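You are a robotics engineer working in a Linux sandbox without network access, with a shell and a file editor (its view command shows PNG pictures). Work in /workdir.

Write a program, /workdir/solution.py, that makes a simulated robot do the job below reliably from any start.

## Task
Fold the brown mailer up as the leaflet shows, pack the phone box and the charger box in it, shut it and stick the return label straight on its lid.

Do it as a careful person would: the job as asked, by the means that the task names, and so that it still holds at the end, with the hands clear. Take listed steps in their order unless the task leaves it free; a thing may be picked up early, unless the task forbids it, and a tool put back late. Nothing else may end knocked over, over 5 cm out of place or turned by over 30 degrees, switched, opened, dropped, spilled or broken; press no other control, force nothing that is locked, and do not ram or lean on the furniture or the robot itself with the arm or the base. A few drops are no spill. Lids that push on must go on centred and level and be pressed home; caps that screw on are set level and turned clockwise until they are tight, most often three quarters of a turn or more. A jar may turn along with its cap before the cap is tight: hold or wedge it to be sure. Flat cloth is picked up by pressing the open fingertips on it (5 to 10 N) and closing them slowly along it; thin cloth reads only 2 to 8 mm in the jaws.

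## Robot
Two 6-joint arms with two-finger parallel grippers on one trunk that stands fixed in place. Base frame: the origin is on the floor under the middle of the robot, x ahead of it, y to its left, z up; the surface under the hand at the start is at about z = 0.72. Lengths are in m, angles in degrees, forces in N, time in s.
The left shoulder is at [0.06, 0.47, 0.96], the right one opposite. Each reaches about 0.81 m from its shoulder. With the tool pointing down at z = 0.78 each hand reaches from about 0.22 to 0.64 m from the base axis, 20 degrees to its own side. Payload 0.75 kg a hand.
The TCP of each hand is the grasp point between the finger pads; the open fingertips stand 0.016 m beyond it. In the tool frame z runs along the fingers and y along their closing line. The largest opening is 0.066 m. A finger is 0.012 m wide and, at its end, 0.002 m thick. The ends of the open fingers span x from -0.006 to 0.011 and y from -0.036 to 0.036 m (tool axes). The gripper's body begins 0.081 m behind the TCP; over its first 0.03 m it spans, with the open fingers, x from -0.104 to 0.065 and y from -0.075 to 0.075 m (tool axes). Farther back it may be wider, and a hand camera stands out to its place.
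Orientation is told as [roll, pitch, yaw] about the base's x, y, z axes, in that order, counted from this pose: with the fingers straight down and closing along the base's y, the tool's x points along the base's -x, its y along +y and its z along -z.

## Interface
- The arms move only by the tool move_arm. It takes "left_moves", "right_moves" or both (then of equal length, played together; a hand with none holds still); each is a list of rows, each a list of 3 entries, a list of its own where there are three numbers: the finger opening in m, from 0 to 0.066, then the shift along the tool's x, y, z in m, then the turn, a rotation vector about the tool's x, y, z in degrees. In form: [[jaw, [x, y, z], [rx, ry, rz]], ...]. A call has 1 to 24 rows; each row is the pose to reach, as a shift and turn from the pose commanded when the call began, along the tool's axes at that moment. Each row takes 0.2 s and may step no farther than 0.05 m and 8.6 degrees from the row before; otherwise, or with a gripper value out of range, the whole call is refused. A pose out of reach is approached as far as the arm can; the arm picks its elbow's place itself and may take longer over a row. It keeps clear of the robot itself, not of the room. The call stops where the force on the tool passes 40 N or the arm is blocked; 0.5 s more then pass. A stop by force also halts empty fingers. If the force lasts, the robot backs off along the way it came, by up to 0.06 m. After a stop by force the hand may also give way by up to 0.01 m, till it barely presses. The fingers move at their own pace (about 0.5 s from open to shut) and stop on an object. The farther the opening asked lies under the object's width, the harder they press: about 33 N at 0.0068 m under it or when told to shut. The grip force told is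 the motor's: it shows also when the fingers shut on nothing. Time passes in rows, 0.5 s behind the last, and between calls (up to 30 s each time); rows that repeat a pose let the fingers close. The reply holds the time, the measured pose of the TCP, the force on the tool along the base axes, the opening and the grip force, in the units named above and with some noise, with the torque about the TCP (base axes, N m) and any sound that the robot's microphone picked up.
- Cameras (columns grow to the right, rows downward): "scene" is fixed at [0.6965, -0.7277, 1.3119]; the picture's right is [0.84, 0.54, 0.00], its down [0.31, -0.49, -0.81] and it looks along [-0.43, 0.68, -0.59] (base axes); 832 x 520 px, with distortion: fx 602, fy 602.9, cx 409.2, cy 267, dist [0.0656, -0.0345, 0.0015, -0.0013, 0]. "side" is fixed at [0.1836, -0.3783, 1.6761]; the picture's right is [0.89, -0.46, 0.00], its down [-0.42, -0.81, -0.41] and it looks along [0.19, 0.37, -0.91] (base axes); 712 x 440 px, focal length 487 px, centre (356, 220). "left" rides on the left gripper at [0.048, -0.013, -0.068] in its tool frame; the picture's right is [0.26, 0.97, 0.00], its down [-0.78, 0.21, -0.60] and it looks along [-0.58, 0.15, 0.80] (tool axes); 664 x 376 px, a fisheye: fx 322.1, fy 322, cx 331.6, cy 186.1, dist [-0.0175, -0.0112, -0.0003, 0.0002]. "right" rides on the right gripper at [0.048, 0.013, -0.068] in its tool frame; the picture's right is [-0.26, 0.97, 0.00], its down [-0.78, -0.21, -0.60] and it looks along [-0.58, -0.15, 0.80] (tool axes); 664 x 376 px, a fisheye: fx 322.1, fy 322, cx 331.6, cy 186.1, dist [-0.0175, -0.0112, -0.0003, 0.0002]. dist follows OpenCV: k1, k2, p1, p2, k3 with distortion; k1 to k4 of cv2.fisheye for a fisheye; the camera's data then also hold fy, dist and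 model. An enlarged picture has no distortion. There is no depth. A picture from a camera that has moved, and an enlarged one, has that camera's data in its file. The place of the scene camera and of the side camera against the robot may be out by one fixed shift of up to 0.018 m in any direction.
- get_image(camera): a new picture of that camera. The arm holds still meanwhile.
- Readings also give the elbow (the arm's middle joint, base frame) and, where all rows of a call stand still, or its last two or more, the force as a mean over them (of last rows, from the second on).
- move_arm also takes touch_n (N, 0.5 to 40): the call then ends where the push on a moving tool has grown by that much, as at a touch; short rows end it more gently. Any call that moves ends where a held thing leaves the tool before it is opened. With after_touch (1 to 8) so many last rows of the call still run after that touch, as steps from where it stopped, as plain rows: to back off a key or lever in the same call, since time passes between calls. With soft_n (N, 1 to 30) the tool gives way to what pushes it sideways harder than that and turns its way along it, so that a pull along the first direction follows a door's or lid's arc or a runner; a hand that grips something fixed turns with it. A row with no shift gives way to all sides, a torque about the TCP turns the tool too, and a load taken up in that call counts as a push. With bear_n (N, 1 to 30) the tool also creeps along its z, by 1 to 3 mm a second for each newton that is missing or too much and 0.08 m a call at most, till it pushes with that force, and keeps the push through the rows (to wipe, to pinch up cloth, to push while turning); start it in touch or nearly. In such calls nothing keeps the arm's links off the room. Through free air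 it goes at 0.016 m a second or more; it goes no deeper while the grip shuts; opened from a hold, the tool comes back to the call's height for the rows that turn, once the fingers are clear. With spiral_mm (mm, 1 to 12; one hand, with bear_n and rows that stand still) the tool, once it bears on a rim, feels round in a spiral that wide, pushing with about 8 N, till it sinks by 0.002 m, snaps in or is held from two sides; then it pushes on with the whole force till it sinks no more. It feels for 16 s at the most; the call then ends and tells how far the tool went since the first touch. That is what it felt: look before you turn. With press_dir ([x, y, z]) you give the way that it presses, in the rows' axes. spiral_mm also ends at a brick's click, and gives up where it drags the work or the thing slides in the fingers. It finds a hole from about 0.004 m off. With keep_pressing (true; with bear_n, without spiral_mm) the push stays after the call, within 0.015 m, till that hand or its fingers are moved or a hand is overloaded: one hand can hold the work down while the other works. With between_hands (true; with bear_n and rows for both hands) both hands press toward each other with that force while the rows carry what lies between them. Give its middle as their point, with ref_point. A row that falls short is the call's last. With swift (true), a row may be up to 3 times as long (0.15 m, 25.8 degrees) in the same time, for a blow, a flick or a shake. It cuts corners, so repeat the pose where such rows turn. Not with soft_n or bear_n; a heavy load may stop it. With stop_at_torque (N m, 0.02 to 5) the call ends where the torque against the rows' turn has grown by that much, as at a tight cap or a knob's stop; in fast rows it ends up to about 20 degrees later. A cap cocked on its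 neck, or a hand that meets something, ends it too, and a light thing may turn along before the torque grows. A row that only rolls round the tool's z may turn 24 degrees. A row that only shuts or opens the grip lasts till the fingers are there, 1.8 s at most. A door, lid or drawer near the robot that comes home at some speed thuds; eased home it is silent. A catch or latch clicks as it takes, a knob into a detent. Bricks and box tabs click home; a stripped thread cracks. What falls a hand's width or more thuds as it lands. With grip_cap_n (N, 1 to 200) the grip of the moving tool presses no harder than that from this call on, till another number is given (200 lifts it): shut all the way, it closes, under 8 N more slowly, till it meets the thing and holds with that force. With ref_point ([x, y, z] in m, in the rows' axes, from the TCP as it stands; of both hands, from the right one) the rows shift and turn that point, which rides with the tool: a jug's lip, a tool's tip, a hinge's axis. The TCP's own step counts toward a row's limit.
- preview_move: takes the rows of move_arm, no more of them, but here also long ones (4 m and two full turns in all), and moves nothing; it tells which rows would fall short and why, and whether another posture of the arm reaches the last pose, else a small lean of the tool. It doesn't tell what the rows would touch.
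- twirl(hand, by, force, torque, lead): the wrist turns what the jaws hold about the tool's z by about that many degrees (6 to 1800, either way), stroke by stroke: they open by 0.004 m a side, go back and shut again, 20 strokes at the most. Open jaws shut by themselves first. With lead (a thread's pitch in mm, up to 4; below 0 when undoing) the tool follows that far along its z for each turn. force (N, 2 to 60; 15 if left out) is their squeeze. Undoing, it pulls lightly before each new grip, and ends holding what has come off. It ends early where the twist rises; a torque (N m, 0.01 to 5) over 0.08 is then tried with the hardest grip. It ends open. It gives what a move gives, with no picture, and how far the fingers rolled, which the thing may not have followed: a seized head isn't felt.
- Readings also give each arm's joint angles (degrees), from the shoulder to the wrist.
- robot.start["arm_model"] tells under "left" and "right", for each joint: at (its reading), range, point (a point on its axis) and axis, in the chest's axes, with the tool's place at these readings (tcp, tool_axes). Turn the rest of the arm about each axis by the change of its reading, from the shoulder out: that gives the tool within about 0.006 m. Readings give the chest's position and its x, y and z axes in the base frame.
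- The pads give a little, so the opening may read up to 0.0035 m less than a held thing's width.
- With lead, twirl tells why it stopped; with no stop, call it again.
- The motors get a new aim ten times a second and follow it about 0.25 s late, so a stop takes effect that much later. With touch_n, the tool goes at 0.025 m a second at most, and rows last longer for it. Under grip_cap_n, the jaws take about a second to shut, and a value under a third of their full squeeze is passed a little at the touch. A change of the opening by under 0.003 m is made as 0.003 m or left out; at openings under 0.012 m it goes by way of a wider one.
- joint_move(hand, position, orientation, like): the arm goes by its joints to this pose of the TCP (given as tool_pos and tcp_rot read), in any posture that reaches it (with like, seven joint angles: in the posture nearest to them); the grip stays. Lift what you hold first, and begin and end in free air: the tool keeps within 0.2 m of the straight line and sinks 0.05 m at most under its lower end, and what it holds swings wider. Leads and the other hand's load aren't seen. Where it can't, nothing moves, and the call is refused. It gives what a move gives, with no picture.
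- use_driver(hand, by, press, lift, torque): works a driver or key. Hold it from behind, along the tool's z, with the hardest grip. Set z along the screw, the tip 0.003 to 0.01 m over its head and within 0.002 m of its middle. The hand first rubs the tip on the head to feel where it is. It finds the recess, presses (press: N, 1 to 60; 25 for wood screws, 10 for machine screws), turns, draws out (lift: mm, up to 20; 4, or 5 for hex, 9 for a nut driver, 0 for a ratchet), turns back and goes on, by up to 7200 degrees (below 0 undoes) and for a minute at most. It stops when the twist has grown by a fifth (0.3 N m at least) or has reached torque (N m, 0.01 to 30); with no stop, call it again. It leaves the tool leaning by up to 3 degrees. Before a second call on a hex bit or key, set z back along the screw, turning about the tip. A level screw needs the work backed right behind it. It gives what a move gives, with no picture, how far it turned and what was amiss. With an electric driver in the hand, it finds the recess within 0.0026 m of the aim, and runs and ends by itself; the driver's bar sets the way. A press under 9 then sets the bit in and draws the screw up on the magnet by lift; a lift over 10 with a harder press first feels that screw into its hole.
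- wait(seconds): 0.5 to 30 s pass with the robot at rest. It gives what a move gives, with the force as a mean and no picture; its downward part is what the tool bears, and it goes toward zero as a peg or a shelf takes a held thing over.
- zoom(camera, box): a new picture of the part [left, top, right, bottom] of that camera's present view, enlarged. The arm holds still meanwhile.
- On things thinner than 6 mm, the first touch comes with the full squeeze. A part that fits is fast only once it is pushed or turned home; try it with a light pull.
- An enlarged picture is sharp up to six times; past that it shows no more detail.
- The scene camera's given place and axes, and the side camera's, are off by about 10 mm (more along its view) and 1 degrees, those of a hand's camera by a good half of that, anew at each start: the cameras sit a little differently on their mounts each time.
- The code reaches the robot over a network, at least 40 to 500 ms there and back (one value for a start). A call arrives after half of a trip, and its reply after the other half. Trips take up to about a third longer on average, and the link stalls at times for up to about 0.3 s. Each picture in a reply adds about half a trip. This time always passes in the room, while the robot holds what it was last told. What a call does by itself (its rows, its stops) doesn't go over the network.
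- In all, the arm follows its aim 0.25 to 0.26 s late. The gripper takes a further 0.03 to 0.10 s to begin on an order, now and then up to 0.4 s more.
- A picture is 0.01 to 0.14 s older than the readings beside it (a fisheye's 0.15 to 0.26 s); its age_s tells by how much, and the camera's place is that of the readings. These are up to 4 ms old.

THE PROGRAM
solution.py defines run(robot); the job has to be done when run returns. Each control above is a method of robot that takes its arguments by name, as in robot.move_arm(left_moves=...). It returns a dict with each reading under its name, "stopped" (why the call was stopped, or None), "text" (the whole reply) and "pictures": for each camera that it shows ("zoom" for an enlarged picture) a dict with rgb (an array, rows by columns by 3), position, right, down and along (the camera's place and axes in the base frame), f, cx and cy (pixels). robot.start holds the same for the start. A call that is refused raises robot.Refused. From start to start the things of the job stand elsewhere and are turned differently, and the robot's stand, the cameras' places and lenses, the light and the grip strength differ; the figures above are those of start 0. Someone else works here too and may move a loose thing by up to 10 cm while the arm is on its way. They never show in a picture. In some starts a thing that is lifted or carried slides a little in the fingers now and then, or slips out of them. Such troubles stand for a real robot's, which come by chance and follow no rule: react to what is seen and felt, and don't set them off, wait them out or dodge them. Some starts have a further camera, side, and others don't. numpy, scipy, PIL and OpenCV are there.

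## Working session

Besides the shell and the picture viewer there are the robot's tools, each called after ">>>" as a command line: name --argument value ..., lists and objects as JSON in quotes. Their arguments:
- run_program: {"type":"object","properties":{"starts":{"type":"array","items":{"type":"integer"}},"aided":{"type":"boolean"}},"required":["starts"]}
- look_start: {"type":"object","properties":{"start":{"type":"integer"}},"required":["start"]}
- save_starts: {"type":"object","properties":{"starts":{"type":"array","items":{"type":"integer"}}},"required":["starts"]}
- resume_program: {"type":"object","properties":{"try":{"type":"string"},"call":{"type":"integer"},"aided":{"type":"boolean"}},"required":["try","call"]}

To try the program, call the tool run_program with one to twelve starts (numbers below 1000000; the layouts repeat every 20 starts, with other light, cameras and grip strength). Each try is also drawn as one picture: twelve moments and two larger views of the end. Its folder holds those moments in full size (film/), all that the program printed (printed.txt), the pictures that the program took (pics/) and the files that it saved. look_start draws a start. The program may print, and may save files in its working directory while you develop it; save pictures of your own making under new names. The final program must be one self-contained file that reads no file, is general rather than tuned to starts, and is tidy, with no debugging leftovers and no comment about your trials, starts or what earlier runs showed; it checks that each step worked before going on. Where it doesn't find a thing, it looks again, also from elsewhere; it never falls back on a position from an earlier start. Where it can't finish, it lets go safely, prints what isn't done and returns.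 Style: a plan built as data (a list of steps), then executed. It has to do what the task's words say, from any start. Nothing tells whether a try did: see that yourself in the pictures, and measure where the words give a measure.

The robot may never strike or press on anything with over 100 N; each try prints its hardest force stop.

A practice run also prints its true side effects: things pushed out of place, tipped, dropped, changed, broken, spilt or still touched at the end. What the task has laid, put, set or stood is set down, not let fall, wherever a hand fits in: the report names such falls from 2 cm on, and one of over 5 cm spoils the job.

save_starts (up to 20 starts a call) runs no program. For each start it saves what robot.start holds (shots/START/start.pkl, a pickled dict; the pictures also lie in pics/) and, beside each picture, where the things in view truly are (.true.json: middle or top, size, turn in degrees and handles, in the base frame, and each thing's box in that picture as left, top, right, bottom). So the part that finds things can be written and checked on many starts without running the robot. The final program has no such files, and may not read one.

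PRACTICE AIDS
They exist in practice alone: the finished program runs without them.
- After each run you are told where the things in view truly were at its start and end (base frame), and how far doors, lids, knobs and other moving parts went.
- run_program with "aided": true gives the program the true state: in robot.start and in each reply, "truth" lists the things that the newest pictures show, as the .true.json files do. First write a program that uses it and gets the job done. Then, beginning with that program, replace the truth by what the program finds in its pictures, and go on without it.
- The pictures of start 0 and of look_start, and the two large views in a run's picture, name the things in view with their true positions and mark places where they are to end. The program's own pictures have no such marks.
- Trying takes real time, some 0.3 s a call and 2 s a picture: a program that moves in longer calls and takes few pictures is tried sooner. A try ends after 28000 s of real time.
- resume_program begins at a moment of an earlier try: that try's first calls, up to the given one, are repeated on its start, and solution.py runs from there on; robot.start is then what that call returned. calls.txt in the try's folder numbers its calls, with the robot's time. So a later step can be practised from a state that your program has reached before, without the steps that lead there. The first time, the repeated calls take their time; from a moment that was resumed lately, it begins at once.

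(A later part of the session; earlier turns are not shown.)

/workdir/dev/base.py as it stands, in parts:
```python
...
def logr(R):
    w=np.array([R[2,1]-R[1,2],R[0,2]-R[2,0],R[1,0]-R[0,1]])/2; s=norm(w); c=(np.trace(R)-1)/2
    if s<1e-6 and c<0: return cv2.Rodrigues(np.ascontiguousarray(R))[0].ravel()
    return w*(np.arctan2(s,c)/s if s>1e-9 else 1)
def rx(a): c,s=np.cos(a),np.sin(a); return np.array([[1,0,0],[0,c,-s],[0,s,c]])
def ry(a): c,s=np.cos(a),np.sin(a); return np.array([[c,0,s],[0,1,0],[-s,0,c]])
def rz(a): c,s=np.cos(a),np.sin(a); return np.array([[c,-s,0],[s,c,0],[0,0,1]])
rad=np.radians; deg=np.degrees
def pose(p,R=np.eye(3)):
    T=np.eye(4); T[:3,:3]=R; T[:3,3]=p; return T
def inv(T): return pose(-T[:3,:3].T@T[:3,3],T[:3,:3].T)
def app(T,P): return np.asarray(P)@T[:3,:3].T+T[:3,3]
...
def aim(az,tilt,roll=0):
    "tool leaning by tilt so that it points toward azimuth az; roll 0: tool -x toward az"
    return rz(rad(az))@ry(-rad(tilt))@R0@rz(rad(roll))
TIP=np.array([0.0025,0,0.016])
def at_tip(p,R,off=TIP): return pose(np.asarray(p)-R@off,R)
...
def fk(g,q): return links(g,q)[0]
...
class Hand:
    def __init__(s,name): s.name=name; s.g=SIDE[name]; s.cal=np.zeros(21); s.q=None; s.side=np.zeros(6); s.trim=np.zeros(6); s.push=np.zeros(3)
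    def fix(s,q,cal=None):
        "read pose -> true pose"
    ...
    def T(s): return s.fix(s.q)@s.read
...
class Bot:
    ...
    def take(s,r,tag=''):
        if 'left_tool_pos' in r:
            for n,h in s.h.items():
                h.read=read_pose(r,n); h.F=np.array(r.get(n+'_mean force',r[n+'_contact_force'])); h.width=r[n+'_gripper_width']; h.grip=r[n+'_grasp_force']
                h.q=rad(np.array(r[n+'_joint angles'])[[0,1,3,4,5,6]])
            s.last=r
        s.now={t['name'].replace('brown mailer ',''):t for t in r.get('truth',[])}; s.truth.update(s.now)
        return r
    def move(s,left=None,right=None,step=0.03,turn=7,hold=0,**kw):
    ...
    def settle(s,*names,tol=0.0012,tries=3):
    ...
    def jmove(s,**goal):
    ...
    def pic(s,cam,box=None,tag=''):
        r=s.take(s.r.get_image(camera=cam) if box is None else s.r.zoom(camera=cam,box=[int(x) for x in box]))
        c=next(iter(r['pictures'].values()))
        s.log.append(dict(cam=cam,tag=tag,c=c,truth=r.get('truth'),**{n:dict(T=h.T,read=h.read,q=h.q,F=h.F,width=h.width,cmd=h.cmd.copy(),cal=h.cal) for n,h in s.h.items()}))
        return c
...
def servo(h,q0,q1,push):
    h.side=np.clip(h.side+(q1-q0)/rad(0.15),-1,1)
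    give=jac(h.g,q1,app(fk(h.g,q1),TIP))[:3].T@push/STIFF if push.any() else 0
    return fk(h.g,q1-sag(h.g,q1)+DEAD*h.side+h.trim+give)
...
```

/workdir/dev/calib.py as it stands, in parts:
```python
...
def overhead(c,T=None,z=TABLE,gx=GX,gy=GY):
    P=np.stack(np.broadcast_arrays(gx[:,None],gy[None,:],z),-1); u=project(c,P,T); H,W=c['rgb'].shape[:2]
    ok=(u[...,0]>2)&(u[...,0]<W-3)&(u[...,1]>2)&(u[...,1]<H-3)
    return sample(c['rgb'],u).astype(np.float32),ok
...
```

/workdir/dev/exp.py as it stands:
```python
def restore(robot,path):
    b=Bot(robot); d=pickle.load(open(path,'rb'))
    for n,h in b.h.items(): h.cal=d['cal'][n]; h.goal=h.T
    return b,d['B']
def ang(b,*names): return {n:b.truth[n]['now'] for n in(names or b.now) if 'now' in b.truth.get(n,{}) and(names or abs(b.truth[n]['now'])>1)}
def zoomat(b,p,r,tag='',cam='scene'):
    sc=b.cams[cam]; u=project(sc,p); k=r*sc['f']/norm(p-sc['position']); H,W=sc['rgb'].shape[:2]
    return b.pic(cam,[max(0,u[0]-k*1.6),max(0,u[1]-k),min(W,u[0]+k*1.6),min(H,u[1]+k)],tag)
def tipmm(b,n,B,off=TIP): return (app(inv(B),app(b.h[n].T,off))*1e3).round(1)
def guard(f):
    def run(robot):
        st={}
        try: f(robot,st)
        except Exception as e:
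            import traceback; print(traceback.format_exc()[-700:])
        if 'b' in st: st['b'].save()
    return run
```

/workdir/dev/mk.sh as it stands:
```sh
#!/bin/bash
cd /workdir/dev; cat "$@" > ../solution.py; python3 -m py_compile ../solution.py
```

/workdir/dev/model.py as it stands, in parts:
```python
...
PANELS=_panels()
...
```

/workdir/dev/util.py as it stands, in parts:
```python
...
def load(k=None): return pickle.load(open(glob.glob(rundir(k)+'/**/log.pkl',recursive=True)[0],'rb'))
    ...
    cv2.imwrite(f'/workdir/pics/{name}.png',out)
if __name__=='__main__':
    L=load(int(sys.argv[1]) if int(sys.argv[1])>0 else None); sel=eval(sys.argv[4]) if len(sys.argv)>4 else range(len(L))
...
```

View /workdir/pics/leaf.png

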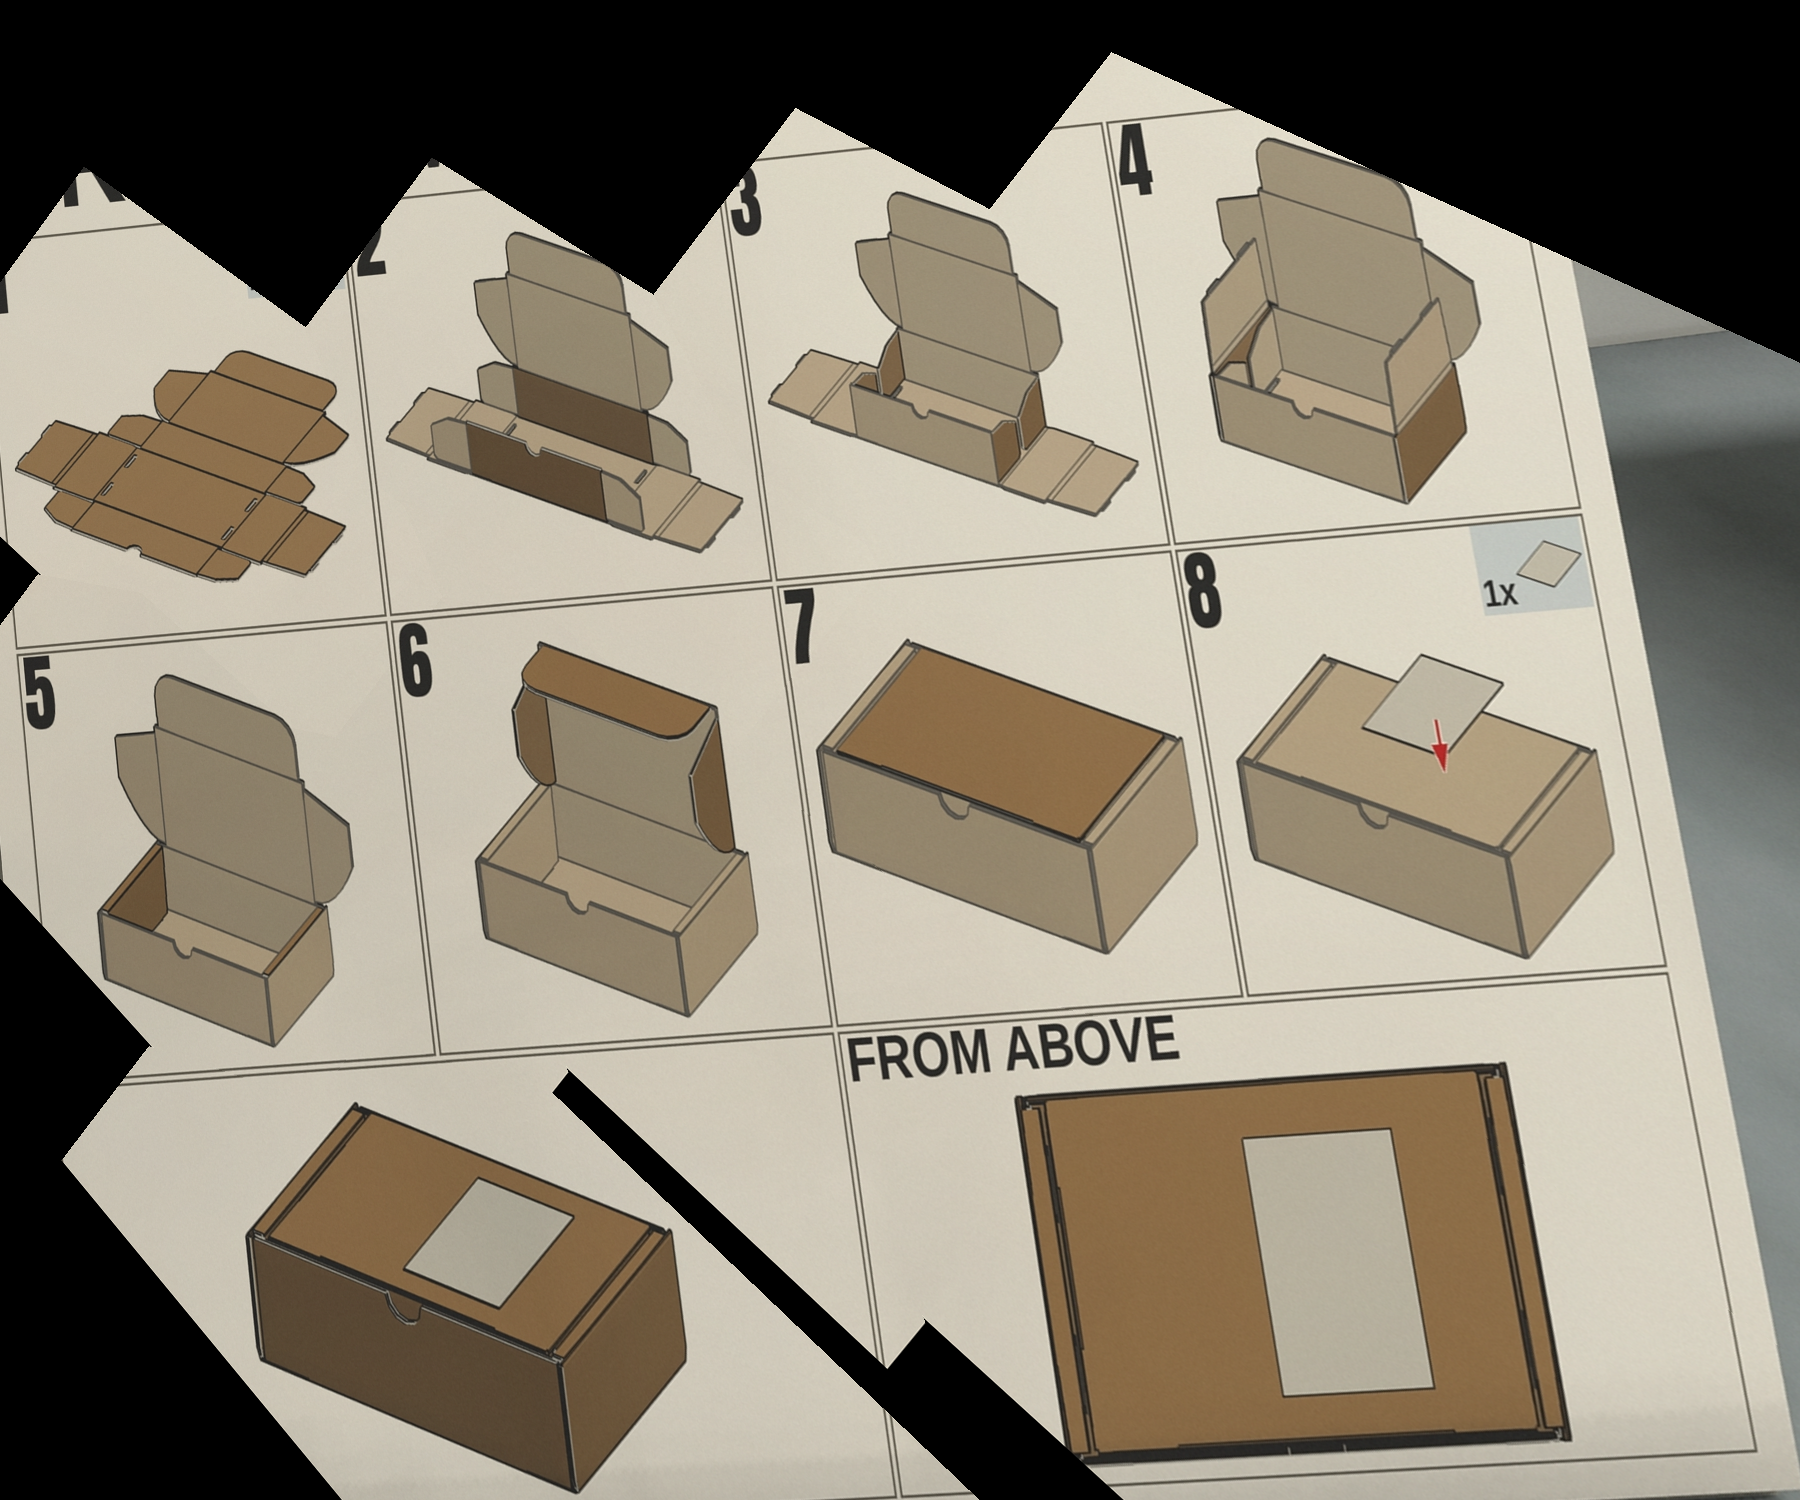

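```bash
cd /workdir; ls runs/013_start19 runs/013_start19/film shots/19/pics; cat runs/013_start19/printed.txt; python3 -c "
import json
for t in json.load(open('shots/19/pics/000_scene.true.json')): print(t)
" | cut -c1-330; cat poses.json | head -c 1500
```

```text
runs/013_start19:
calls.txt
film
film.png
log.pkl
mlog.pkl
pics
printed.txt
solution.py

runs/013_start19/film:
00_52s.png
01_57s.png
02_57s.png
03_62s.png
04_62s.png
05_69s.png
06_69s.png
07_75s.png
08_75s.png
09_83s.png
10_83s.png
11_84s.png

shots/19/pics:
000_left.json
000_left.png
000_left.true.json
000_right.json
000_right.png
000_right.true.json
000_scene.json
000_scene.png
000_scene.true.json
000_side.json
000_side.png
000_side.true.json
[ 50.  -30.6   9.7]
[ 50.  -30.3   5. ] [ 0.   1.6 13. ] [ 80.9 155.1   0.2]
contact [ 76.  144.6   1. ] [-2.6 10.6  2.4] {} [0.337, -0.049, 0.721]
lift3 [ 76.3 141.3   5.4] [-2.2  9.  -3.6] {'left back ear': 3.8} [0.338, -0.051, 0.721]
lift8 [ 78.3 139.4  11.6] [ 2.1  5.8 -2.9] {'left back ear': 10.8} [0.339, -0.052, 0.721]
lift20 [ 63.8 125.8  22.6] [-0.6 -0.8 -4.3] {} [0.339, -0.052, 0.721]
lift35 [ 65.8 125.4  29.4] [-0.2  0.3 -4.2] {} [0.339, -0.052, 0.721]
lift55 [ 67.9 118.6  36.4] [-0.1  0.4 -2.6] {} [0.339, -0.052, 0.721]
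released [ 79.2 156.6  10.9] [ 0.1 -1.5  1.4] {} [0.339, -0.052, 0.721]
time_s
things
{"0": [0.232, -0.017, 0.06393931741473513], "1": [0.282, -0.057, 0.4323091003224073], "2": [0.263, -0.011, -0.27915463077947766], "3": [0.291, 0.025, 0.40134816361170755], "4": [0.294, 0.004, 0.09967882151011187], "5": [0.275, 0.039, -0.519087171617344], "6": [0.268, 0.11, 0.24224038408036108], "7": [0.357, 0.071, -0.2865421947793496], "8": [0.291, 0.025, 0.13980856314310985], "9": [0.342, -0.013, -0.39376835077639205], "10": [0.289, 0.064, -0.46540951147081233], "11": [0.331, 0.017, 0.32005183566483963], "12": [0.328, -0.021, -0.40787983814348827], "13": [0.252, 0.106, -0.09667752262640006], "14": [0.276, 0.034, 0.45998014929372744], "15": [0.336, 0.006, -0.0656248673058124], "16": [0.332, 0.109, 0.2553804435062772], "17": [0.313, -0.054, 0.5344020385958315], "18": [0.306, -0.139, 0.03131137813998186], "19": [0.336, -0.048, 0.0653485515919714]}
```

View /workdir/shots/19/pics/000_scene.png

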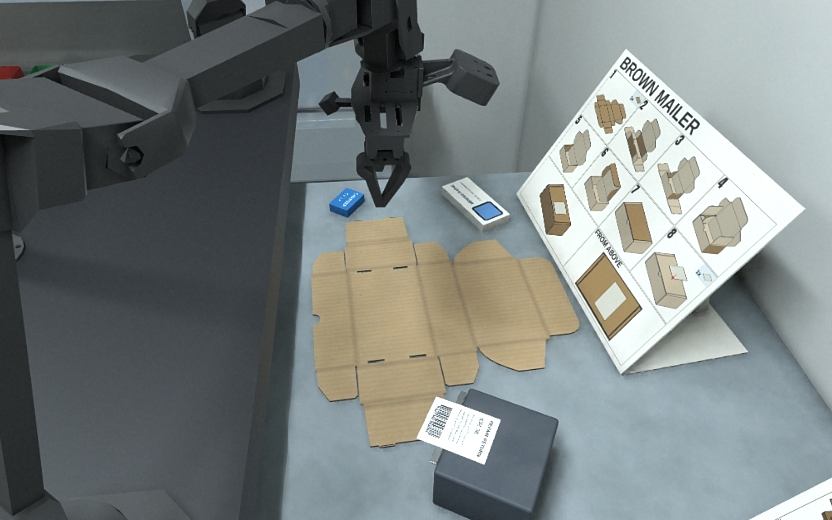

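```bash
cd /workdir/dev; python3 - <<'E'
s=open('base.py').read()
s=s.replace("s.push=np.zeros(3)\n    def fix","s.push=np.zeros(3); s.at=TIP\n    def fix").replace("app(fk(h.g,q1),TIP))[:3].T@push","app(fk(h.g,q1),h.at))[:3].T@push")
open('base.py','w').write(s)
E
cat > e4.py <<'E'
@guard
def run(robot,st):
    b,B=restore(robot,'/workdir/runs/007_start19/cal.pkl'); st['b']=b
    b.cams={c:b.pic(c) for c in('scene',)}
    Rb=B[:3,:3]; P=lambda u,v,z:app(B,np.array([u,v,z])/1e3); h=b.h['left']
    R=lambda a:Rb@ry(rad(a))@aim(-90,0,0)
    s=np.sign(R(0)[0,1]); A=lambda j:TIP+[0,s*(j/2+0.001),0]
    W=lambda u,z,a,j,f=None:(at_tip(P(u,45,z),R(a),A(j)),j,f)
    def rep(t): b.pic('left',tag=t); a=ang(b); print(t,tipmm(b,'left',B,A(h.width)),h.width,h.grip,h.F,a,b.truth['brown mailer']['centre'])
    b.jmove(left=W(-50.5,40,-2.4,0.066)[:2])
    b.move(left=W(-50.5,10,-2.4,0.066),step=0.01,hold=1); b.settle('left'); rep('above')
    h.at=A(0.066)
    b.move(left=[W(-50.5,3,-2.4,0.066),W(-50.5,3,-2.4,0.066,[0,0,-12])],step=0.004,hold=1); rep('down')
    b.move(left=[W(-50.5,3,-2.4,0.060)],step=0.004,hold=3); rep('squeeze')
    for a,j in((5,0.060),(15,0.057),(25,0.057),(35,0.054),(45,0.051)):
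        b.move(left=[W(-50.5,3,a,j)],turn=3,hold=1); rep(f'rot{a}')
    b.move(left=[W(-50.5,3,45,0.066)],turn=3,hold=2); rep('open')
    b.move(left=[W(-50.5,3,0,0.066)],turn=5,hold=1); rep('back')
    for a in(0,15,30,45):
        b.move(left=[W(-50.5,3,0,0.066),W(-50.5,3,a,0.066),W(-50.5,3,a,0.04),W(-50.5,3,a,0.025),W(-50.5,3,a,0.012)],turn=5,hold=2); rep(f'fold{a}')
        b.move(left=[W(-50.5,3,a,0.025),W(-50.5,3,a,0.04),W(-50.5,3,a,0.066),W(-50.5,3,0,0.066)],turn=5,hold=2); rep(f'free{a}')
    b.take(robot.wait(seconds=20)); rep('20s')
E
./mk.sh base.py model.py calib.py exp.py e4.py
```

```text
(no output)
```

>>> resume_program --try "007_start19" --call 32 --aided true

```text
start 19: the program ran to its end; ended at 74 s after 16 calls; force stops 0; side effects: none; picture: runs/014_start19/film.png
truly, at the start (base frame, m): brown mailer middle [0.336, -0.048, 0.721], turned -86.0 degrees; phone box middle [0.507, 0.196, 0.729], turned 116.0 degrees; brown mailer inside top [0.34, -0.048, 0.723], turned -86.0 degrees; charger box middle [0.275, 0.219, 0.729], turned -125.0 degrees; return label middle [0.404, -0.301, 0.795], turned -118.0 degrees; brown mailer right outer wall middle [0.345, -0.176, 0.721], turned to -0.0 degrees (shut 90.0, open 0.0); brown mailer right front ear middle [0.26, -0.173, 0.721], turned to -0.0 degrees (shut 90.0, open 0.0); brown mailer right wall top middle [0.347, -0.209, 0.721], turned to 0.0 degrees (shut 90.0, open 0.0); brown mailer front wall middle [0.251, -0.054, 0.721], turned to 0.0 degrees (shut 90.0, open 0.0); brown mailer right back ear middle [0.429, -0.162, 0.721], turned to 0.0 degrees (shut 90.0, open 0.0); brown mailer back wall middle [0.422, -0.043, 0.721], turned to -0.0 degrees (shut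 90.0, open 0.0); brown mailer left wall top middle [0.326, 0.112, 0.721], turned to 0.0 degrees (shut 90.0, open 0.0); brown mailer left outer wall middle [0.328, 0.08, 0.721], turned to -0.0 degrees (shut 90.0, open 0.0); brown mailer left inner wall middle [0.324, 0.145, 0.721], turned to 0.0 degrees (shut 90.0, open 0.0); brown mailer right inner wall middle [0.349, -0.241, 0.721], turned to 0.0 degrees (shut 90.0, open 0.0); brown mailer left back ear middle [0.413, 0.077, 0.721], turned to 0.0 degrees (shut 90.0, open 0.0)
truly, at the end (base frame, m): brown mailer middle [0.336, -0.048, 0.721], turned -86.0 degrees; phone box middle [0.507, 0.196, 0.729], turned 116.0 degrees; brown mailer inside top [0.34, -0.048, 0.723], turned -86.0 degrees; charger box middle [0.275, 0.219, 0.729], turned -125.0 degrees; return label middle [0.404, -0.301, 0.795], turned -118.0 degrees; brown mailer front wall middle [0.251, -0.054, 0.721], turned to 0.0 degrees (shut 90.0, open 0.0); brown mailer left front ear middle [0.244, 0.066, 0.721], turned to -0.0 degrees (shut 90.0, open 0.0); brown mailer left outer wall middle [0.328, 0.08, 0.721], turned to -0.0 degrees (shut 90.0, open 0.0); brown mailer left wall top middle [0.326, 0.112, 0.721], turned to 0.0 degrees (shut 90.0, open 0.0); brown mailer back wall middle [0.422, -0.043, 0.721], turned to -0.0 degrees (shut 90.0, open 0.0); brown mailer right front ear middle [0.26, -0.173, 0.721], turned to -0.0 degrees (shut 90.0, open 0.0); brown mailer left inner wall middle [0.324, 0.145, 0.721], turned to 0.0 degrees (shut 90.0, open 0.0); brown mailer left back ear middle [0.413, 0.077, 0.721], turned to 0.0 degrees (shut 90.0, open 0.0); brown mailer right outer wall middle [0.345, -0.176, 0.721], turned to -0.0 degrees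 (shut 90.0, open 0.0); brown mailer right wall top middle [0.347, -0.209, 0.721], turned to 0.0 degrees (shut 90.0, open 0.0); brown mailer right back ear middle [0.429, -0.162, 0.721], turned to 0.0 degrees (shut 90.0, open 0.0)
truly, parts that move: brown mailer right outer wall turns from 90 (shut) to 0 (open) degrees: -0 at the start, -0 to -0 on the way, -0 at the end; brown mailer right front ear turns from 90 (shut) to 0 (open) degrees: -0 at the start, -0 to -0 on the way, -0 at the end; brown mailer right wall top turns from 90 (shut) to 0 (open) degrees: 0 at the start, 0 to 0 on the way, 0 at the end; brown mailer front wall turns from 90 (shut) to 0 (open) degrees: 0 at the start, 0 to 0 on the way, 0 at the end; brown mailer right back ear turns from 90 (shut) to 0 (open) degrees: 0 at the start, 0 to 0 on the way, 0 at the end; brown mailer back wall turns from 90 (shut) to 0 (open) degrees: -0 at the start, -0 to -0 on the way, -0 at the end; brown mailer left wall top turns from 90 (shut) to 0 (open) degrees: 0 at the start, 0 to 0 on the way, 0 at the end; brown mailer left outer wall turns from 90 (shut) to 0 (open) degrees: -0 at the start, -0 to -0 on the way, -0 at the end
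  ! 62.7 ["left hand out of reach, approached as far as the arm can: row 2 (row 2: the arm would meet the robot's body; short by 0.008 m and 0.0 degrees)"]
above [-49.2  42.4  27.4] 0.0659 0.1 [-1.5  5.   2. ] {} [0.336, -0.048, 0.721]
  ! 64.4 ["left hand out of reach, approached as far as the arm can: row 3 (row 3: the arm would meet the robot's body; short by 0.004 m and 0.0 degrees)"]
down [-48.4  38.4  27.6] 0.0659 0.0 [-0.3  3.1  2. ] {} [0.336, -0.048, 0.721]
  ! 66.0 ["left hand out of reach, approached as far as the arm can: row 3 (row 3: the arm would meet the robot's body; short by 0.005 m and 0.0 degrees)"]
squeeze [-48.3  36.7  27.2] 0.0659 0.0 [-0.6  2.8  1.9] {} [0.336, -0.048, 0.721]
rot5 [-48.1  39.2  11.7] 0.0601 0.0 [-2.5  6.   2.1] {} [0.336, -0.048, 0.721]
rot15 [-49.6  40.2  12.1] 0.057 0.0 [-3.2  6.3  1.2] {} [0.336, -0.048, 0.721]
rot25 [-48.5  39.8  11.7] 0.057 0.0 [-4.   6.3  1.1] {} [0.336, -0.048, 0.721]
rot35 [-49.   40.2  10.6] 0.054 0.1 [-4.4  7.6  2.7] {} [0.336, -0.048, 0.721]
Traceback (most recent call last):
  File "solution.py", line 298, in run
    try: f(robot,st)
         ~^^^^^^^^^^
  File "solution.py", line 318, in run
    b.move(left=[W(-50.5,3,a,j)],turn=3,hold=1); rep(f'rot{a}')
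    ~~~~~~^^^^^^^^^^^^^^^^^^^^^^^^^^^^^^^^^^^^^
  File "solution.py", line 120, in move
    if bad>0: raise ValueError(f'out of range {n} {bad:.3f} {deg(q1).round()}')
              ^^^^^^^^^^^^^^^^^^^^^^^^^^^^^^^^^^^^^^^^^^^^^^^^^^^^^^^^^^^^^^^^^
ValueError: out of range left 0.034 [ 54.  72.  37.  34.  97. -40.]
```

```bash
cd /workdir/dev; cat > e4.py <<'E'
def prev(b,n,Ts):
    Ci=inv(b.h[n].cmd); r=b.r.preview_move(**{n+'_moves':[[0.03,(Ci@T)[:3,3].tolist(),deg(logr((Ci@T)[:3,:3])).tolist()] for T in Ts]}); return r['text']
@guard
def run(robot,st):
    b,B=restore(robot,'/workdir/runs/007_start19/cal.pkl'); st['b']=b
    import re
    for name,R in(('railx',aim(-90,0,0)),('d405fwd',aim(0,0,0)),('d405back',aim(0,0,179)),('lean-30',aim(180,30,179)),('lean+30',aim(0,30,0))):
        o=[]
        for z in(0.725,0.75,0.78,0.82,0.86,0.9,0.94):
            Ts=[at_tip([0.36,0.1,z],R)]+[at_tip([x,0.1,z],R) for x in np.arange(0.33,0.1,-0.01)]
            t=prev(b,'left',Ts); m=re.search(r"row (\d+): the arm would meet the robot's body; short by ([\d.]+)",t)
            o.append(round(0.33-0.01*(int(m[1])-2)+float(m[2]),3) if m else None)
        print(name,o); 
    print(t[:400])
    Rb=B[:3,:3]; P=lambda u,v,z:app(B,np.array([u,v,z])/1e3); h=b.h['left']
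    R=lambda a:Rb@rx(rad(a))@aim(0,0,0)
    s=-np.sign(R(0)[1,1]); A=lambda j:TIP+[0,s*(j/2+0.001),0]
    W=lambda v,z,a,j,f=None:(at_tip(P(80,v,z),R(a),A(j)),j,f)
    def rep(t): b.pic('left',tag=t); a=ang(b); print(t,tipmm(b,'left',B,A(h.width)),h.width,h.grip,h.F,a,b.truth['brown mailer']['centre'])
    b.jmove(left=W(83.5,40,-2.4,0.066)[:2])
    b.move(left=W(83.5,10,-2.4,0.066),step=0.01,hold=1); b.settle('left'); rep('above')
    h.at=A(0.066)
    b.move(left=[W(83.5,3,-2.4,0.066),W(83.5,3,-2.4,0.066,[0,0,-12])],step=0.004,hold=1); rep('down')
    b.move(left=[W(83.5,3,-2.4,0.059)],step=0.004,hold=3); rep('squeeze')
    for a,j in((5,0.059),(15,0.056),(25,0.056),(35,0.053)):
        b.move(left=[W(83.5,3,a,j)],turn=3,hold=1); rep(f'rot{a}')
    b.move(left=[W(83.5,3,35,0.066)],turn=3,hold=2); rep('open')
    b.move(left=[W(83.5,3,0,0.066)],turn=5,hold=1); rep('back')
    for a in(0,15,30):
        b.move(left=[W(83.5,3,0,0.066),W(83.5,3,a,0.066),W(83.5,3,a,0.04),W(83.5,3,a,0.025),W(83.5,3,a,0.012)],turn=5,hold=2); rep(f'fold{a}')
        b.move(left=[W(83.5,3,a,0.025),W(83.5,3,a,0.04),W(83.5,3,a,0.066),W(83.5,3,0,0.066)],turn=5,hold=2); rep(f'free{a}')
    b.take(robot.wait(seconds=20)); rep('20s')
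E
./mk.sh base.py model.py calib.py exp.py e4.py
```

```text
(no output)
```

>>> resume_program --try "007_start19" --call 32 --aided true

```text
start 19: the program ran to its end; ended at 81 s after 48 calls; force stops 0; side effects: pa box back is still touched; pa box left back ear is still touched; picture: runs/015_start19/film.png
truly, at the start (base frame, m): brown mailer middle [0.336, -0.048, 0.721], turned -86.0 degrees; phone box middle [0.507, 0.196, 0.729], turned 116.0 degrees; brown mailer inside top [0.34, -0.048, 0.723], turned -86.0 degrees; charger box middle [0.275, 0.219, 0.729], turned -125.0 degrees; return label middle [0.404, -0.301, 0.795], turned -118.0 degrees; brown mailer right outer wall middle [0.345, -0.176, 0.721], turned to -0.0 degrees (shut 90.0, open 0.0); brown mailer right front ear middle [0.26, -0.173, 0.721], turned to -0.0 degrees (shut 90.0, open 0.0); brown mailer right wall top middle [0.347, -0.209, 0.721], turned to 0.0 degrees (shut 90.0, open 0.0); brown mailer front wall middle [0.251, -0.054, 0.721], turned to 0.0 degrees (shut 90.0, open 0.0); brown mailer right back ear middle [0.429, -0.162, 0.721], turned to 0.0 degrees (shut 90.0, open 0.0); brown mailer back wall middle [0.422, -0.043, 0.721], turned to -0.0 degrees (shut 90.0, open 0.0); brown mailer left wall top middle [0.326, 0.112, 0.721], turned to 0.0 degrees (shut 90.0, open 0.0); brown mailer left outer wall middle [0.328, 0.08, 0.721], turned to -0.0 degrees (shut 90.0, open 0.0); brown mailer left inner wall middle [0.324, 0.145, 0.721], turned to 0.0 degrees (shut 90.0, open 0.0); brown mailer right inner wall middle [0.349, -0.241, 0.721], turned to 0.0 degrees (shut 90.0, open 0.0); brown mailer left back ear middle [0.413, 0.077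, 0.721], turned to 0.0 degrees (shut 90.0, open 0.0)
truly, at the end (base frame, m): brown mailer middle [0.339, -0.05, 0.722], turned -86.0 degrees; phone box middle [0.507, 0.196, 0.729], turned 116.0 degrees; brown mailer inside top [0.343, -0.049, 0.723], turned -86.0 degrees; charger box middle [0.275, 0.219, 0.729], turned -125.0 degrees; return label middle [0.404, -0.301, 0.795], turned -118.0 degrees; brown mailer left back ear middle [0.414, 0.075, 0.73], turned to 19.8 degrees (shut 90.0, open 0.0); brown mailer left outer wall middle [0.329, 0.078, 0.722], turned to 0.1 degrees (shut 90.0, open 0.0); brown mailer left lid wing middle [0.501, 0.072, 0.722], turned to 0.1 degrees (shut 90.0, open 0.0); brown mailer left wall top middle [0.327, 0.111, 0.722], turned to -0.0 degrees (shut 90.0, open 0.0); brown mailer back wall middle [0.425, -0.043, 0.721], turned to 0.1 degrees (shut 90.0, open 0.0); brown mailer left inner wall middle [0.324, 0.143, 0.722], turned to -0.0 degrees (shut 90.0, open 0.0); brown mailer lid middle [0.509, -0.037, 0.722], turned to 0.0 degrees (shut 90.0, open 0.0); brown mailer left front ear middle [0.245, 0.063, 0.722], turned to -0.0 degrees (shut 90.0, open 0.0); brown mailer front wall middle [0.254, -0.056, 0.722], turned to -0.0 degrees (shut 90.0, open 0.0); brown mailer tuck flap middle [0.59, -0.03, 0.722], turned to -0.0 degrees (shut 90.0, open 0.0); brown mailer right back ear middle [0.433, -0.163, 0.722], turned to 0.0 degrees (shut 90.0, open 0.0)
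truly, parts that move: brown mailer right outer wall turns from 90 (shut) to 0 (open) degrees: -0 at the start, -0 to -0 on the way, -0 at the end; brown mailer right front ear turns from 90 (shut) to 0 (open) degrees: -0 at the start, -0 to -0 on the way, -0 at the end; brown mailer right wall top turns from 90 (shut) to 0 (open) degrees: 0 at the start, 0 to 0 on the way, 0 at the end; brown mailer front wall turns from 90 (shut) to 0 (open) degrees: 0 at the start, 0 to 0 on the way, -0 at the end; brown mailer right back ear turns from 90 (shut) to 0 (open) degrees: 0 at the start, 0 to 0 on the way, 0 at the end; brown mailer back wall turns from 90 (shut) to 0 (open) degrees: -0 at the start, -0 to 0.1 on the way, 0.1 at the end; brown mailer left wall top turns from 90 (shut) to 0 (open) degrees: 0 at the start, 0 to 0 on the way, -0 at the end; brown mailer left outer wall turns from 90 (shut) to 0 (open) degrees: -0 at the start, -0 to 0.1 on the way, 0.1 at the end
railx [0.251, 0.235, 0.232, 0.215, None, None, None]
d405fwd [0.235, 0.224, 0.194, 0.184, None, None, None]
d405back [0.278, 0.205, 0.2, 0.185, None, None, None]
lean-30 [0.178, 0.174, 0.18, 0.18, None, None, None]
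lean+30 [0.278, 0.278, 0.278, 0.195, None, None, None]
every row is in reach
above [79.4 83.5  9. ] 0.0659 0.0 [ 4.9 -4.5 -2.9] {} [0.336, -0.048, 0.721]
down [79.1 84.5  1.6] 0.0659 0.1 [-2.1  0.2 12.8] {} [0.336, -0.048, 0.722]
squeeze [79.2 86.5  1.7] 0.0608 4.7 [-6.43  6.51 14.76] {} [0.336, -0.047, 0.722]
rot5 [79.3 86.2  1.5] 0.0605 4.0 [-7.3  7.3 14.4] {'left back ear': 9.1} [0.337, -0.047, 0.722]
rot15 [81.2 85.4  1.6] 0.0587 7.6 [-6.3  9.6 13.9] {'left back ear': 19.8} [0.339, -0.05, 0.722]
Traceback (most recent call last):
  File "solution.py", line 298, in run
    try: f(robot,st)
         ~^^^^^^^^^^
  File "solution.py", line 328, in run
    b.move(left=[W(83.5,3,a,j)],turn=3,hold=1); rep(f'rot{a}')
    ~~~~~~^^^^^^^^^^^^^^^^^^^^^^^^^^^^^^^^^^^^
  File "solution.py", line 120, in move
    if bad>0: raise ValueError(f'out of range {n} {bad:.3f} {deg(q1).round()}')
              ^^^^^^^^^^^^^^^^^^^^^^^^^^^^^^^^^^^^^^^^^^^^^^^^^^^^^^^^^^^^^^^^^
ValueError: out of range left 0.025 [ 53.  71.  31. -12.  95.  54.]
```

```bash
cd /workdir; cat top.py | head -30; python3 - <<'E'
import json,glob,collections
c=collections.Counter()
ex={}
for f in glob.glob('shots/*/pics/*.true.json'):
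    for t in json.load(open(f))['things']:
        c[t['name']]+=1; ex[t['name']]=t
for k,v in c.items():
    if 'mailer ' not in k: print(v,ex[k])
E
```

```text
import cv2,numpy as np,json,glob
from scipy.optimize import least_squares
from scipy.spatial.transform import Rotation as Rot
D='runs/005_start19/pics/'
x0,y0,a=json.load(open('poses.json'))['19']
S=4.0 # px/mm
U=np.arange(-130,300,1/S);V=np.arange(-240,240,1/S)
uu,vv=np.meshgrid(U[::-1],V[::-1],indexing='ij')
P=np.stack([x0+(np.cos(a)*uu-np.sin(a)*vv)/1e3,y0+(np.sin(a)*uu+np.cos(a)*vv)/1e3,np.full_like(uu,0.7228)],-1).astype(np.float32)
out=np.zeros(uu.shape+(3,),np.uint8); best=np.full(uu.shape,1e9)
for f in sorted(glob.glob(D+'*zoom.json')):
    c=json.load(open(f)); im=cv2.imread(f[:-4]+'png'); h,w=im.shape[:2]
    d=P-np.float32(c['position']); z=d@np.float32(c['along'])
    u=(d@np.float32(c['right'])/z*c['f']+c['cx']).astype(np.float32); v=(d@np.float32(c['down'])/z*c['f']+c['cy']).astype(np.float32)
    wv=cv2.remap(im,u,v,cv2.INTER_CUBIC); dd=np.maximum(abs(u-w/2)/w*2,abs(v-h/2)/h*2)
    m=(dd<1)&(dd<best); out[m]=wv[m]; best[m]=dd[m]
cv2.imwrite('pics/top.png',out)
80 {'name': 'brown mailer', 'centre': [0.282, -0.057, 0.721], 'size': [0.196, 0.113, 0.003], 'yaw': -65.0, 'tilt': 0, 'foot_top_z': [0.72, 0.723], 'box': [70, -116, 296, 50]}
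80 {'name': 'phone box', 'centre': [0.543, 0.197, 0.729], 'size': [0.132, 0.058, 0.018], 'yaw': -96.0, 'tilt': 0, 'foot_top_z': [0.72, 0.738], 'box': [284, 183, 397, 255]}
80 {'name': 'charger box', 'centre': [0.353, 0.224, 0.729], 'size': [0.056, 0.04, 0.018], 'yaw': -21.0, 'tilt': 0, 'foot_top_z': [0.72, 0.738], 'box': [391, 59, 459, 127]}
80 {'name': 'return label', 'centre': [0.373, -0.357, 0.795], 'size': [0.06, 0.08, 0.0], 'yaw': -66.0, 'tilt': 0, 'foot_top_z': [0.795, 0.796]}
24 {'name': 'label feeder', 'centre': [0.412, -0.34, 0.757], 'size': [0.12, 0.118, 0.075], 'yaw': -66.0, 'tilt': 0, 'foot_top_z': [0.72, 0.795], 'box': [-13, -29, 78, 111]}
```

```bash
cd /workdir/dev; cat > lay.py <<'E'
exec(open('base.py').read()); exec(open('model.py').read()); exec(open('calib.py').read())
import json,glob
def layout(s):
    d={}
    for f in glob.glob(f'/workdir/shots/{s}/pics/*.true.json'):
        for t in json.load(open(f))['things']: d[t['name']]=t
    x,y,a=json.load(open('/workdir/poses.json'))[str(s)]
    d['B']=pose([x,y,TABLE],rz(a))
    l=d['return label']
    if 'label feeder' not in d:
        a=rad(l['yaw']+90); d['label feeder']=dict(centre=np.array(l['centre'])+[0.043*np.cos(a),0.043*np.sin(a),-0.038],size=[0.12,0.118,0.075],yaw=l['yaw'])
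    return d
def rect(t): return app(pose(t['centre'],rz(rad(t['yaw']))),np.array([[1,1,0],[1,-1,0],[-1,-1,0],[-1,1,0]])*np.array(t['size'])/2)
if __name__=='__main__':
    out=[]
    for s in range(20):
        d=layout(s); st=pickle.load(open(f'/workdir/shots/{s}/start.pkl','rb')); c=st['pictures'].get('side',st['pictures']['scene'])
        g=0.0025; gx=np.arange(0.8,0.05,-g); gy=np.arange(0.5,-0.5,-g)
        im,ok=overhead(c,gx=gx,gy=gy); im=np.ascontiguousarray(np.uint8(im*ok[...,None])[...,::-1])
        px=lambda P:np.int32(np.c_[(0.5-P[:,1])/g,(0.8-P[:,0])/g])
        for p in PANELS.values(): cv2.polylines(im,[px(app(d['B'],np.c_[np.array(p[3])/1e3,np.zeros(len(p[3]))]))],True,(0,120,255),1)
        for n,col in(('phone box',(255,0,0)),('charger box',(255,0,0)),('return label',(0,255,0)),('label feeder',(0,0,255))): cv2.polylines(im,[px(rect(d[n]))],True,col,1)
        cv2.polylines(im,[px(np.array([[0.165,-.5],[0.165,.5]]))],False,(0,255,255),1)
        cv2.putText(im,str(s),(4,20),0,0.7,(0,255,255),2); out.append(im)
    cv2.imwrite('/workdir/pics/t.png',np.vstack([np.hstack(out[i:i+5]) for i in range(0,20,5)]))
E
python3 lay.py
```

```text
(no output)
```

View /workdir/pics/t.png

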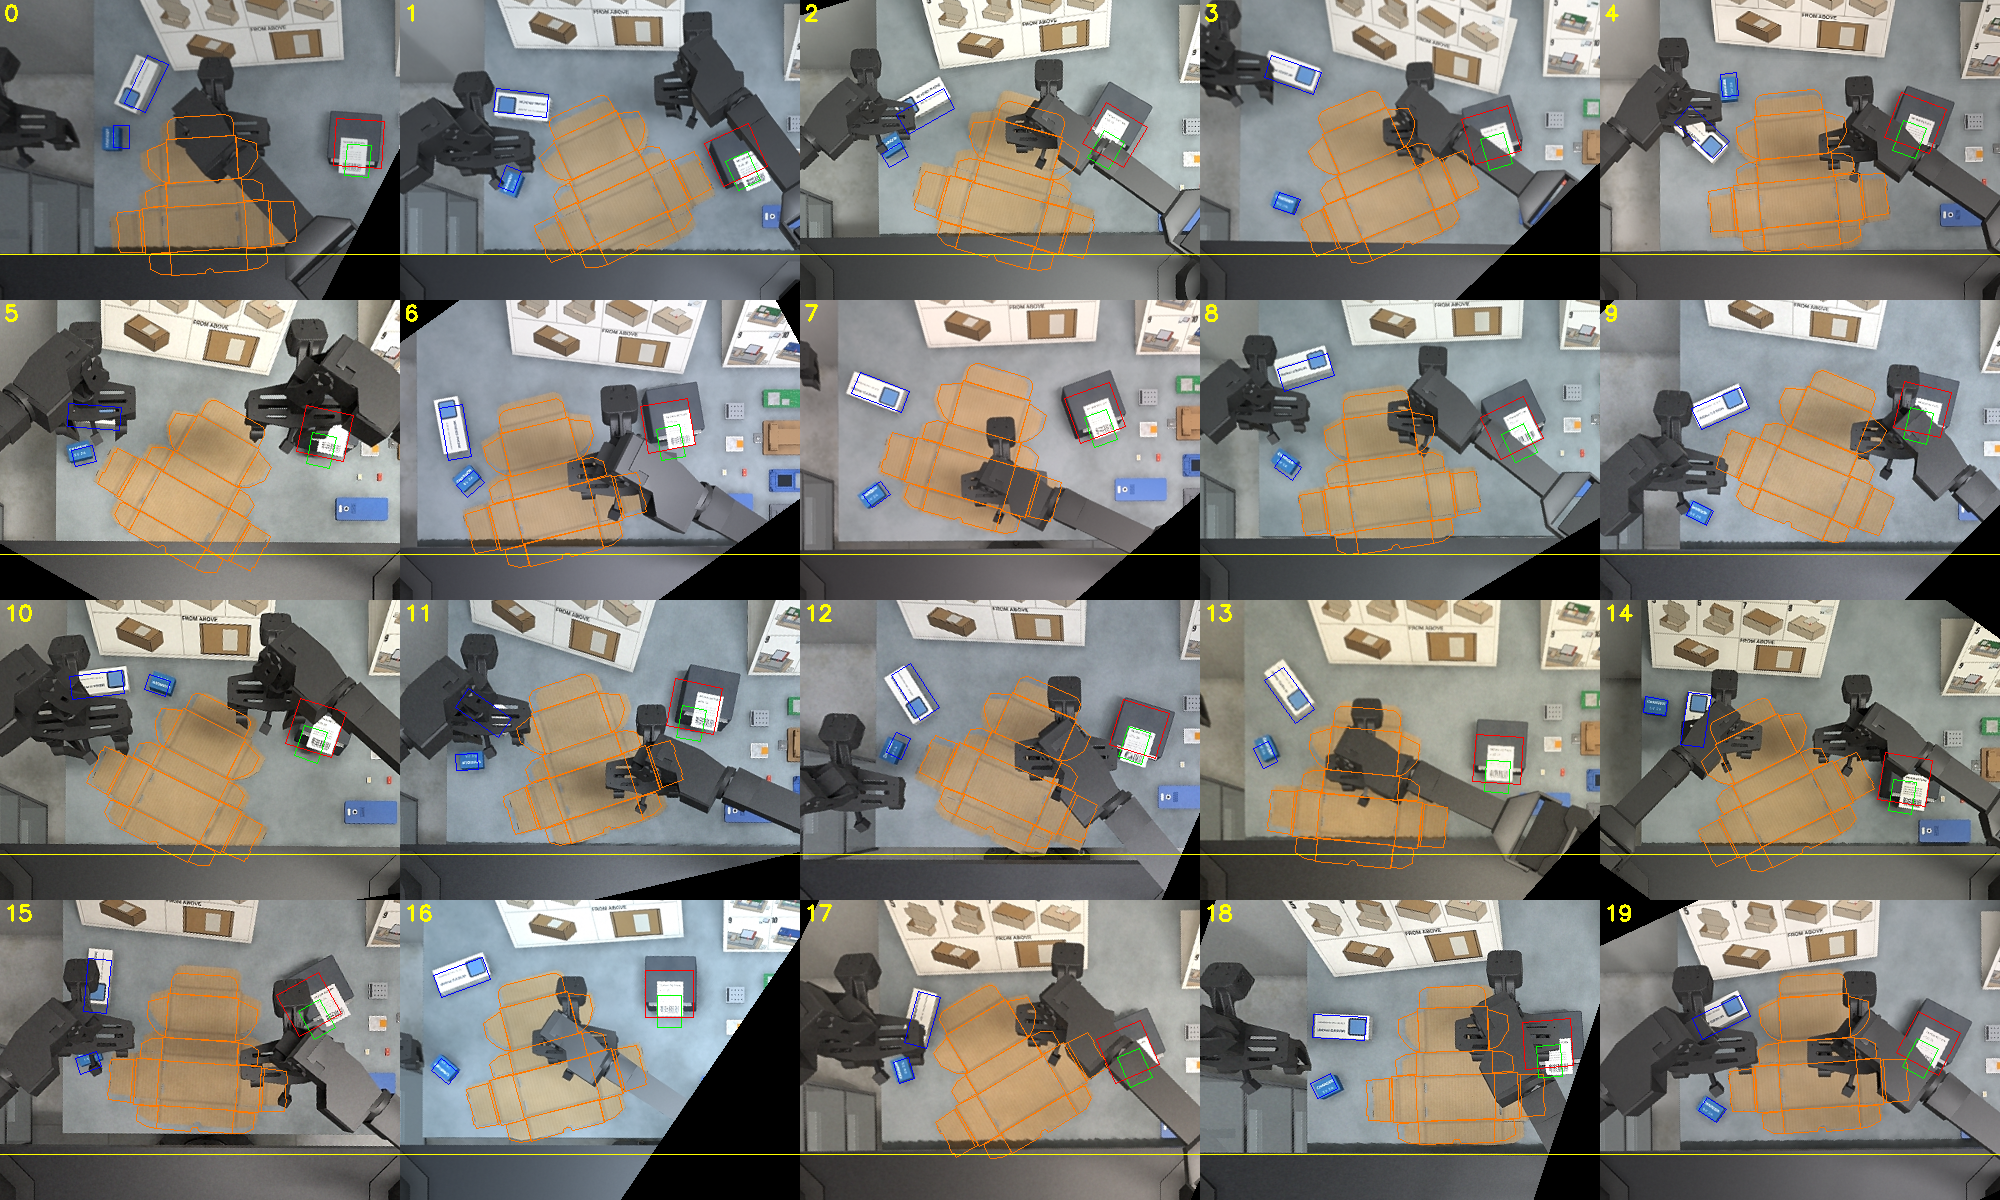

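```bash
cd /workdir/dev; cat > e4.py <<'E'
@guard
def run(robot,st):
    b,B=restore(robot,'/workdir/runs/007_start19/cal.pkl'); st['b']=b
    Rb=B[:3,:3]; P=lambda u,v,z:app(B,np.array([u,v,z])/1e3); h=b.h['left']
    for u,v0,lean,dz in((0,157,0,0),(80,84,25,2)):
        R=lambda a:Rb@rx(rad(a))@aim(0,lean,0)
        s=-np.sign(R(0)[1,1]); A=lambda j:TIP+[0,s*(j/2+0.001),0]
        W=lambda z,a,j,f=None:(at_tip(P(u,v0,z+dz),R(a),A(j)),j,f)
        def rep(t): b.pic('left',tag=t); a=ang(b); print(t,tipmm(b,'left',B,A(h.width)),h.width,h.grip,{k[5:]:v for k,v in a.items()},b.truth['brown mailer']['centre'][:2])
        b.jmove(left=W(60,-2.4,0.066)[:2])
        b.move(left=W(10,-2.4,0.066),step=0.01,hold=1); b.settle('left')
        h.at=A(0.066)
        b.move(left=[W(3,-2.4,0.066),W(3,-2.4,0.066,[0,0,-10])],step=0.004,hold=1); rep('down')
        J=0.0625 if u==0 else 0.0595
        b.move(left=[W(3,-2.4,J)],step=0.004,hold=3); rep('squeeze')
        for a,j in((8,J-0.003),(20,J-0.003),(32,J-0.006)):
            b.move(left=[W(3,a,j)],turn=3,hold=1); rep(f'rot{a}')
        b.move(left=[W(3,32,0.066)],turn=3,hold=2); rep('open')
        b.move(left=[W(3,0,0.066)],turn=5,hold=1); rep('back')
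        for a in(0,15,30):
            b.move(left=[W(3,a,0.066),W(3,a,0.04),W(3,a,0.025),W(3,a,0.012)],turn=5,hold=2); rep(f'fold{a}')
            b.move(left=[W(3,a,0.025),W(3,a,0.04),W(3,a,0.066),W(3,0,0.066)],turn=5,hold=2); rep(f'free{a}')
        b.move(left=[W(3,0,0.066,[0,0,0]),W(90,0,0.066)]); b.take(robot.wait(seconds=20)); rep('20s')
E
./mk.sh base.py model.py calib.py exp.py e4.py
```

```text
(no output)
```

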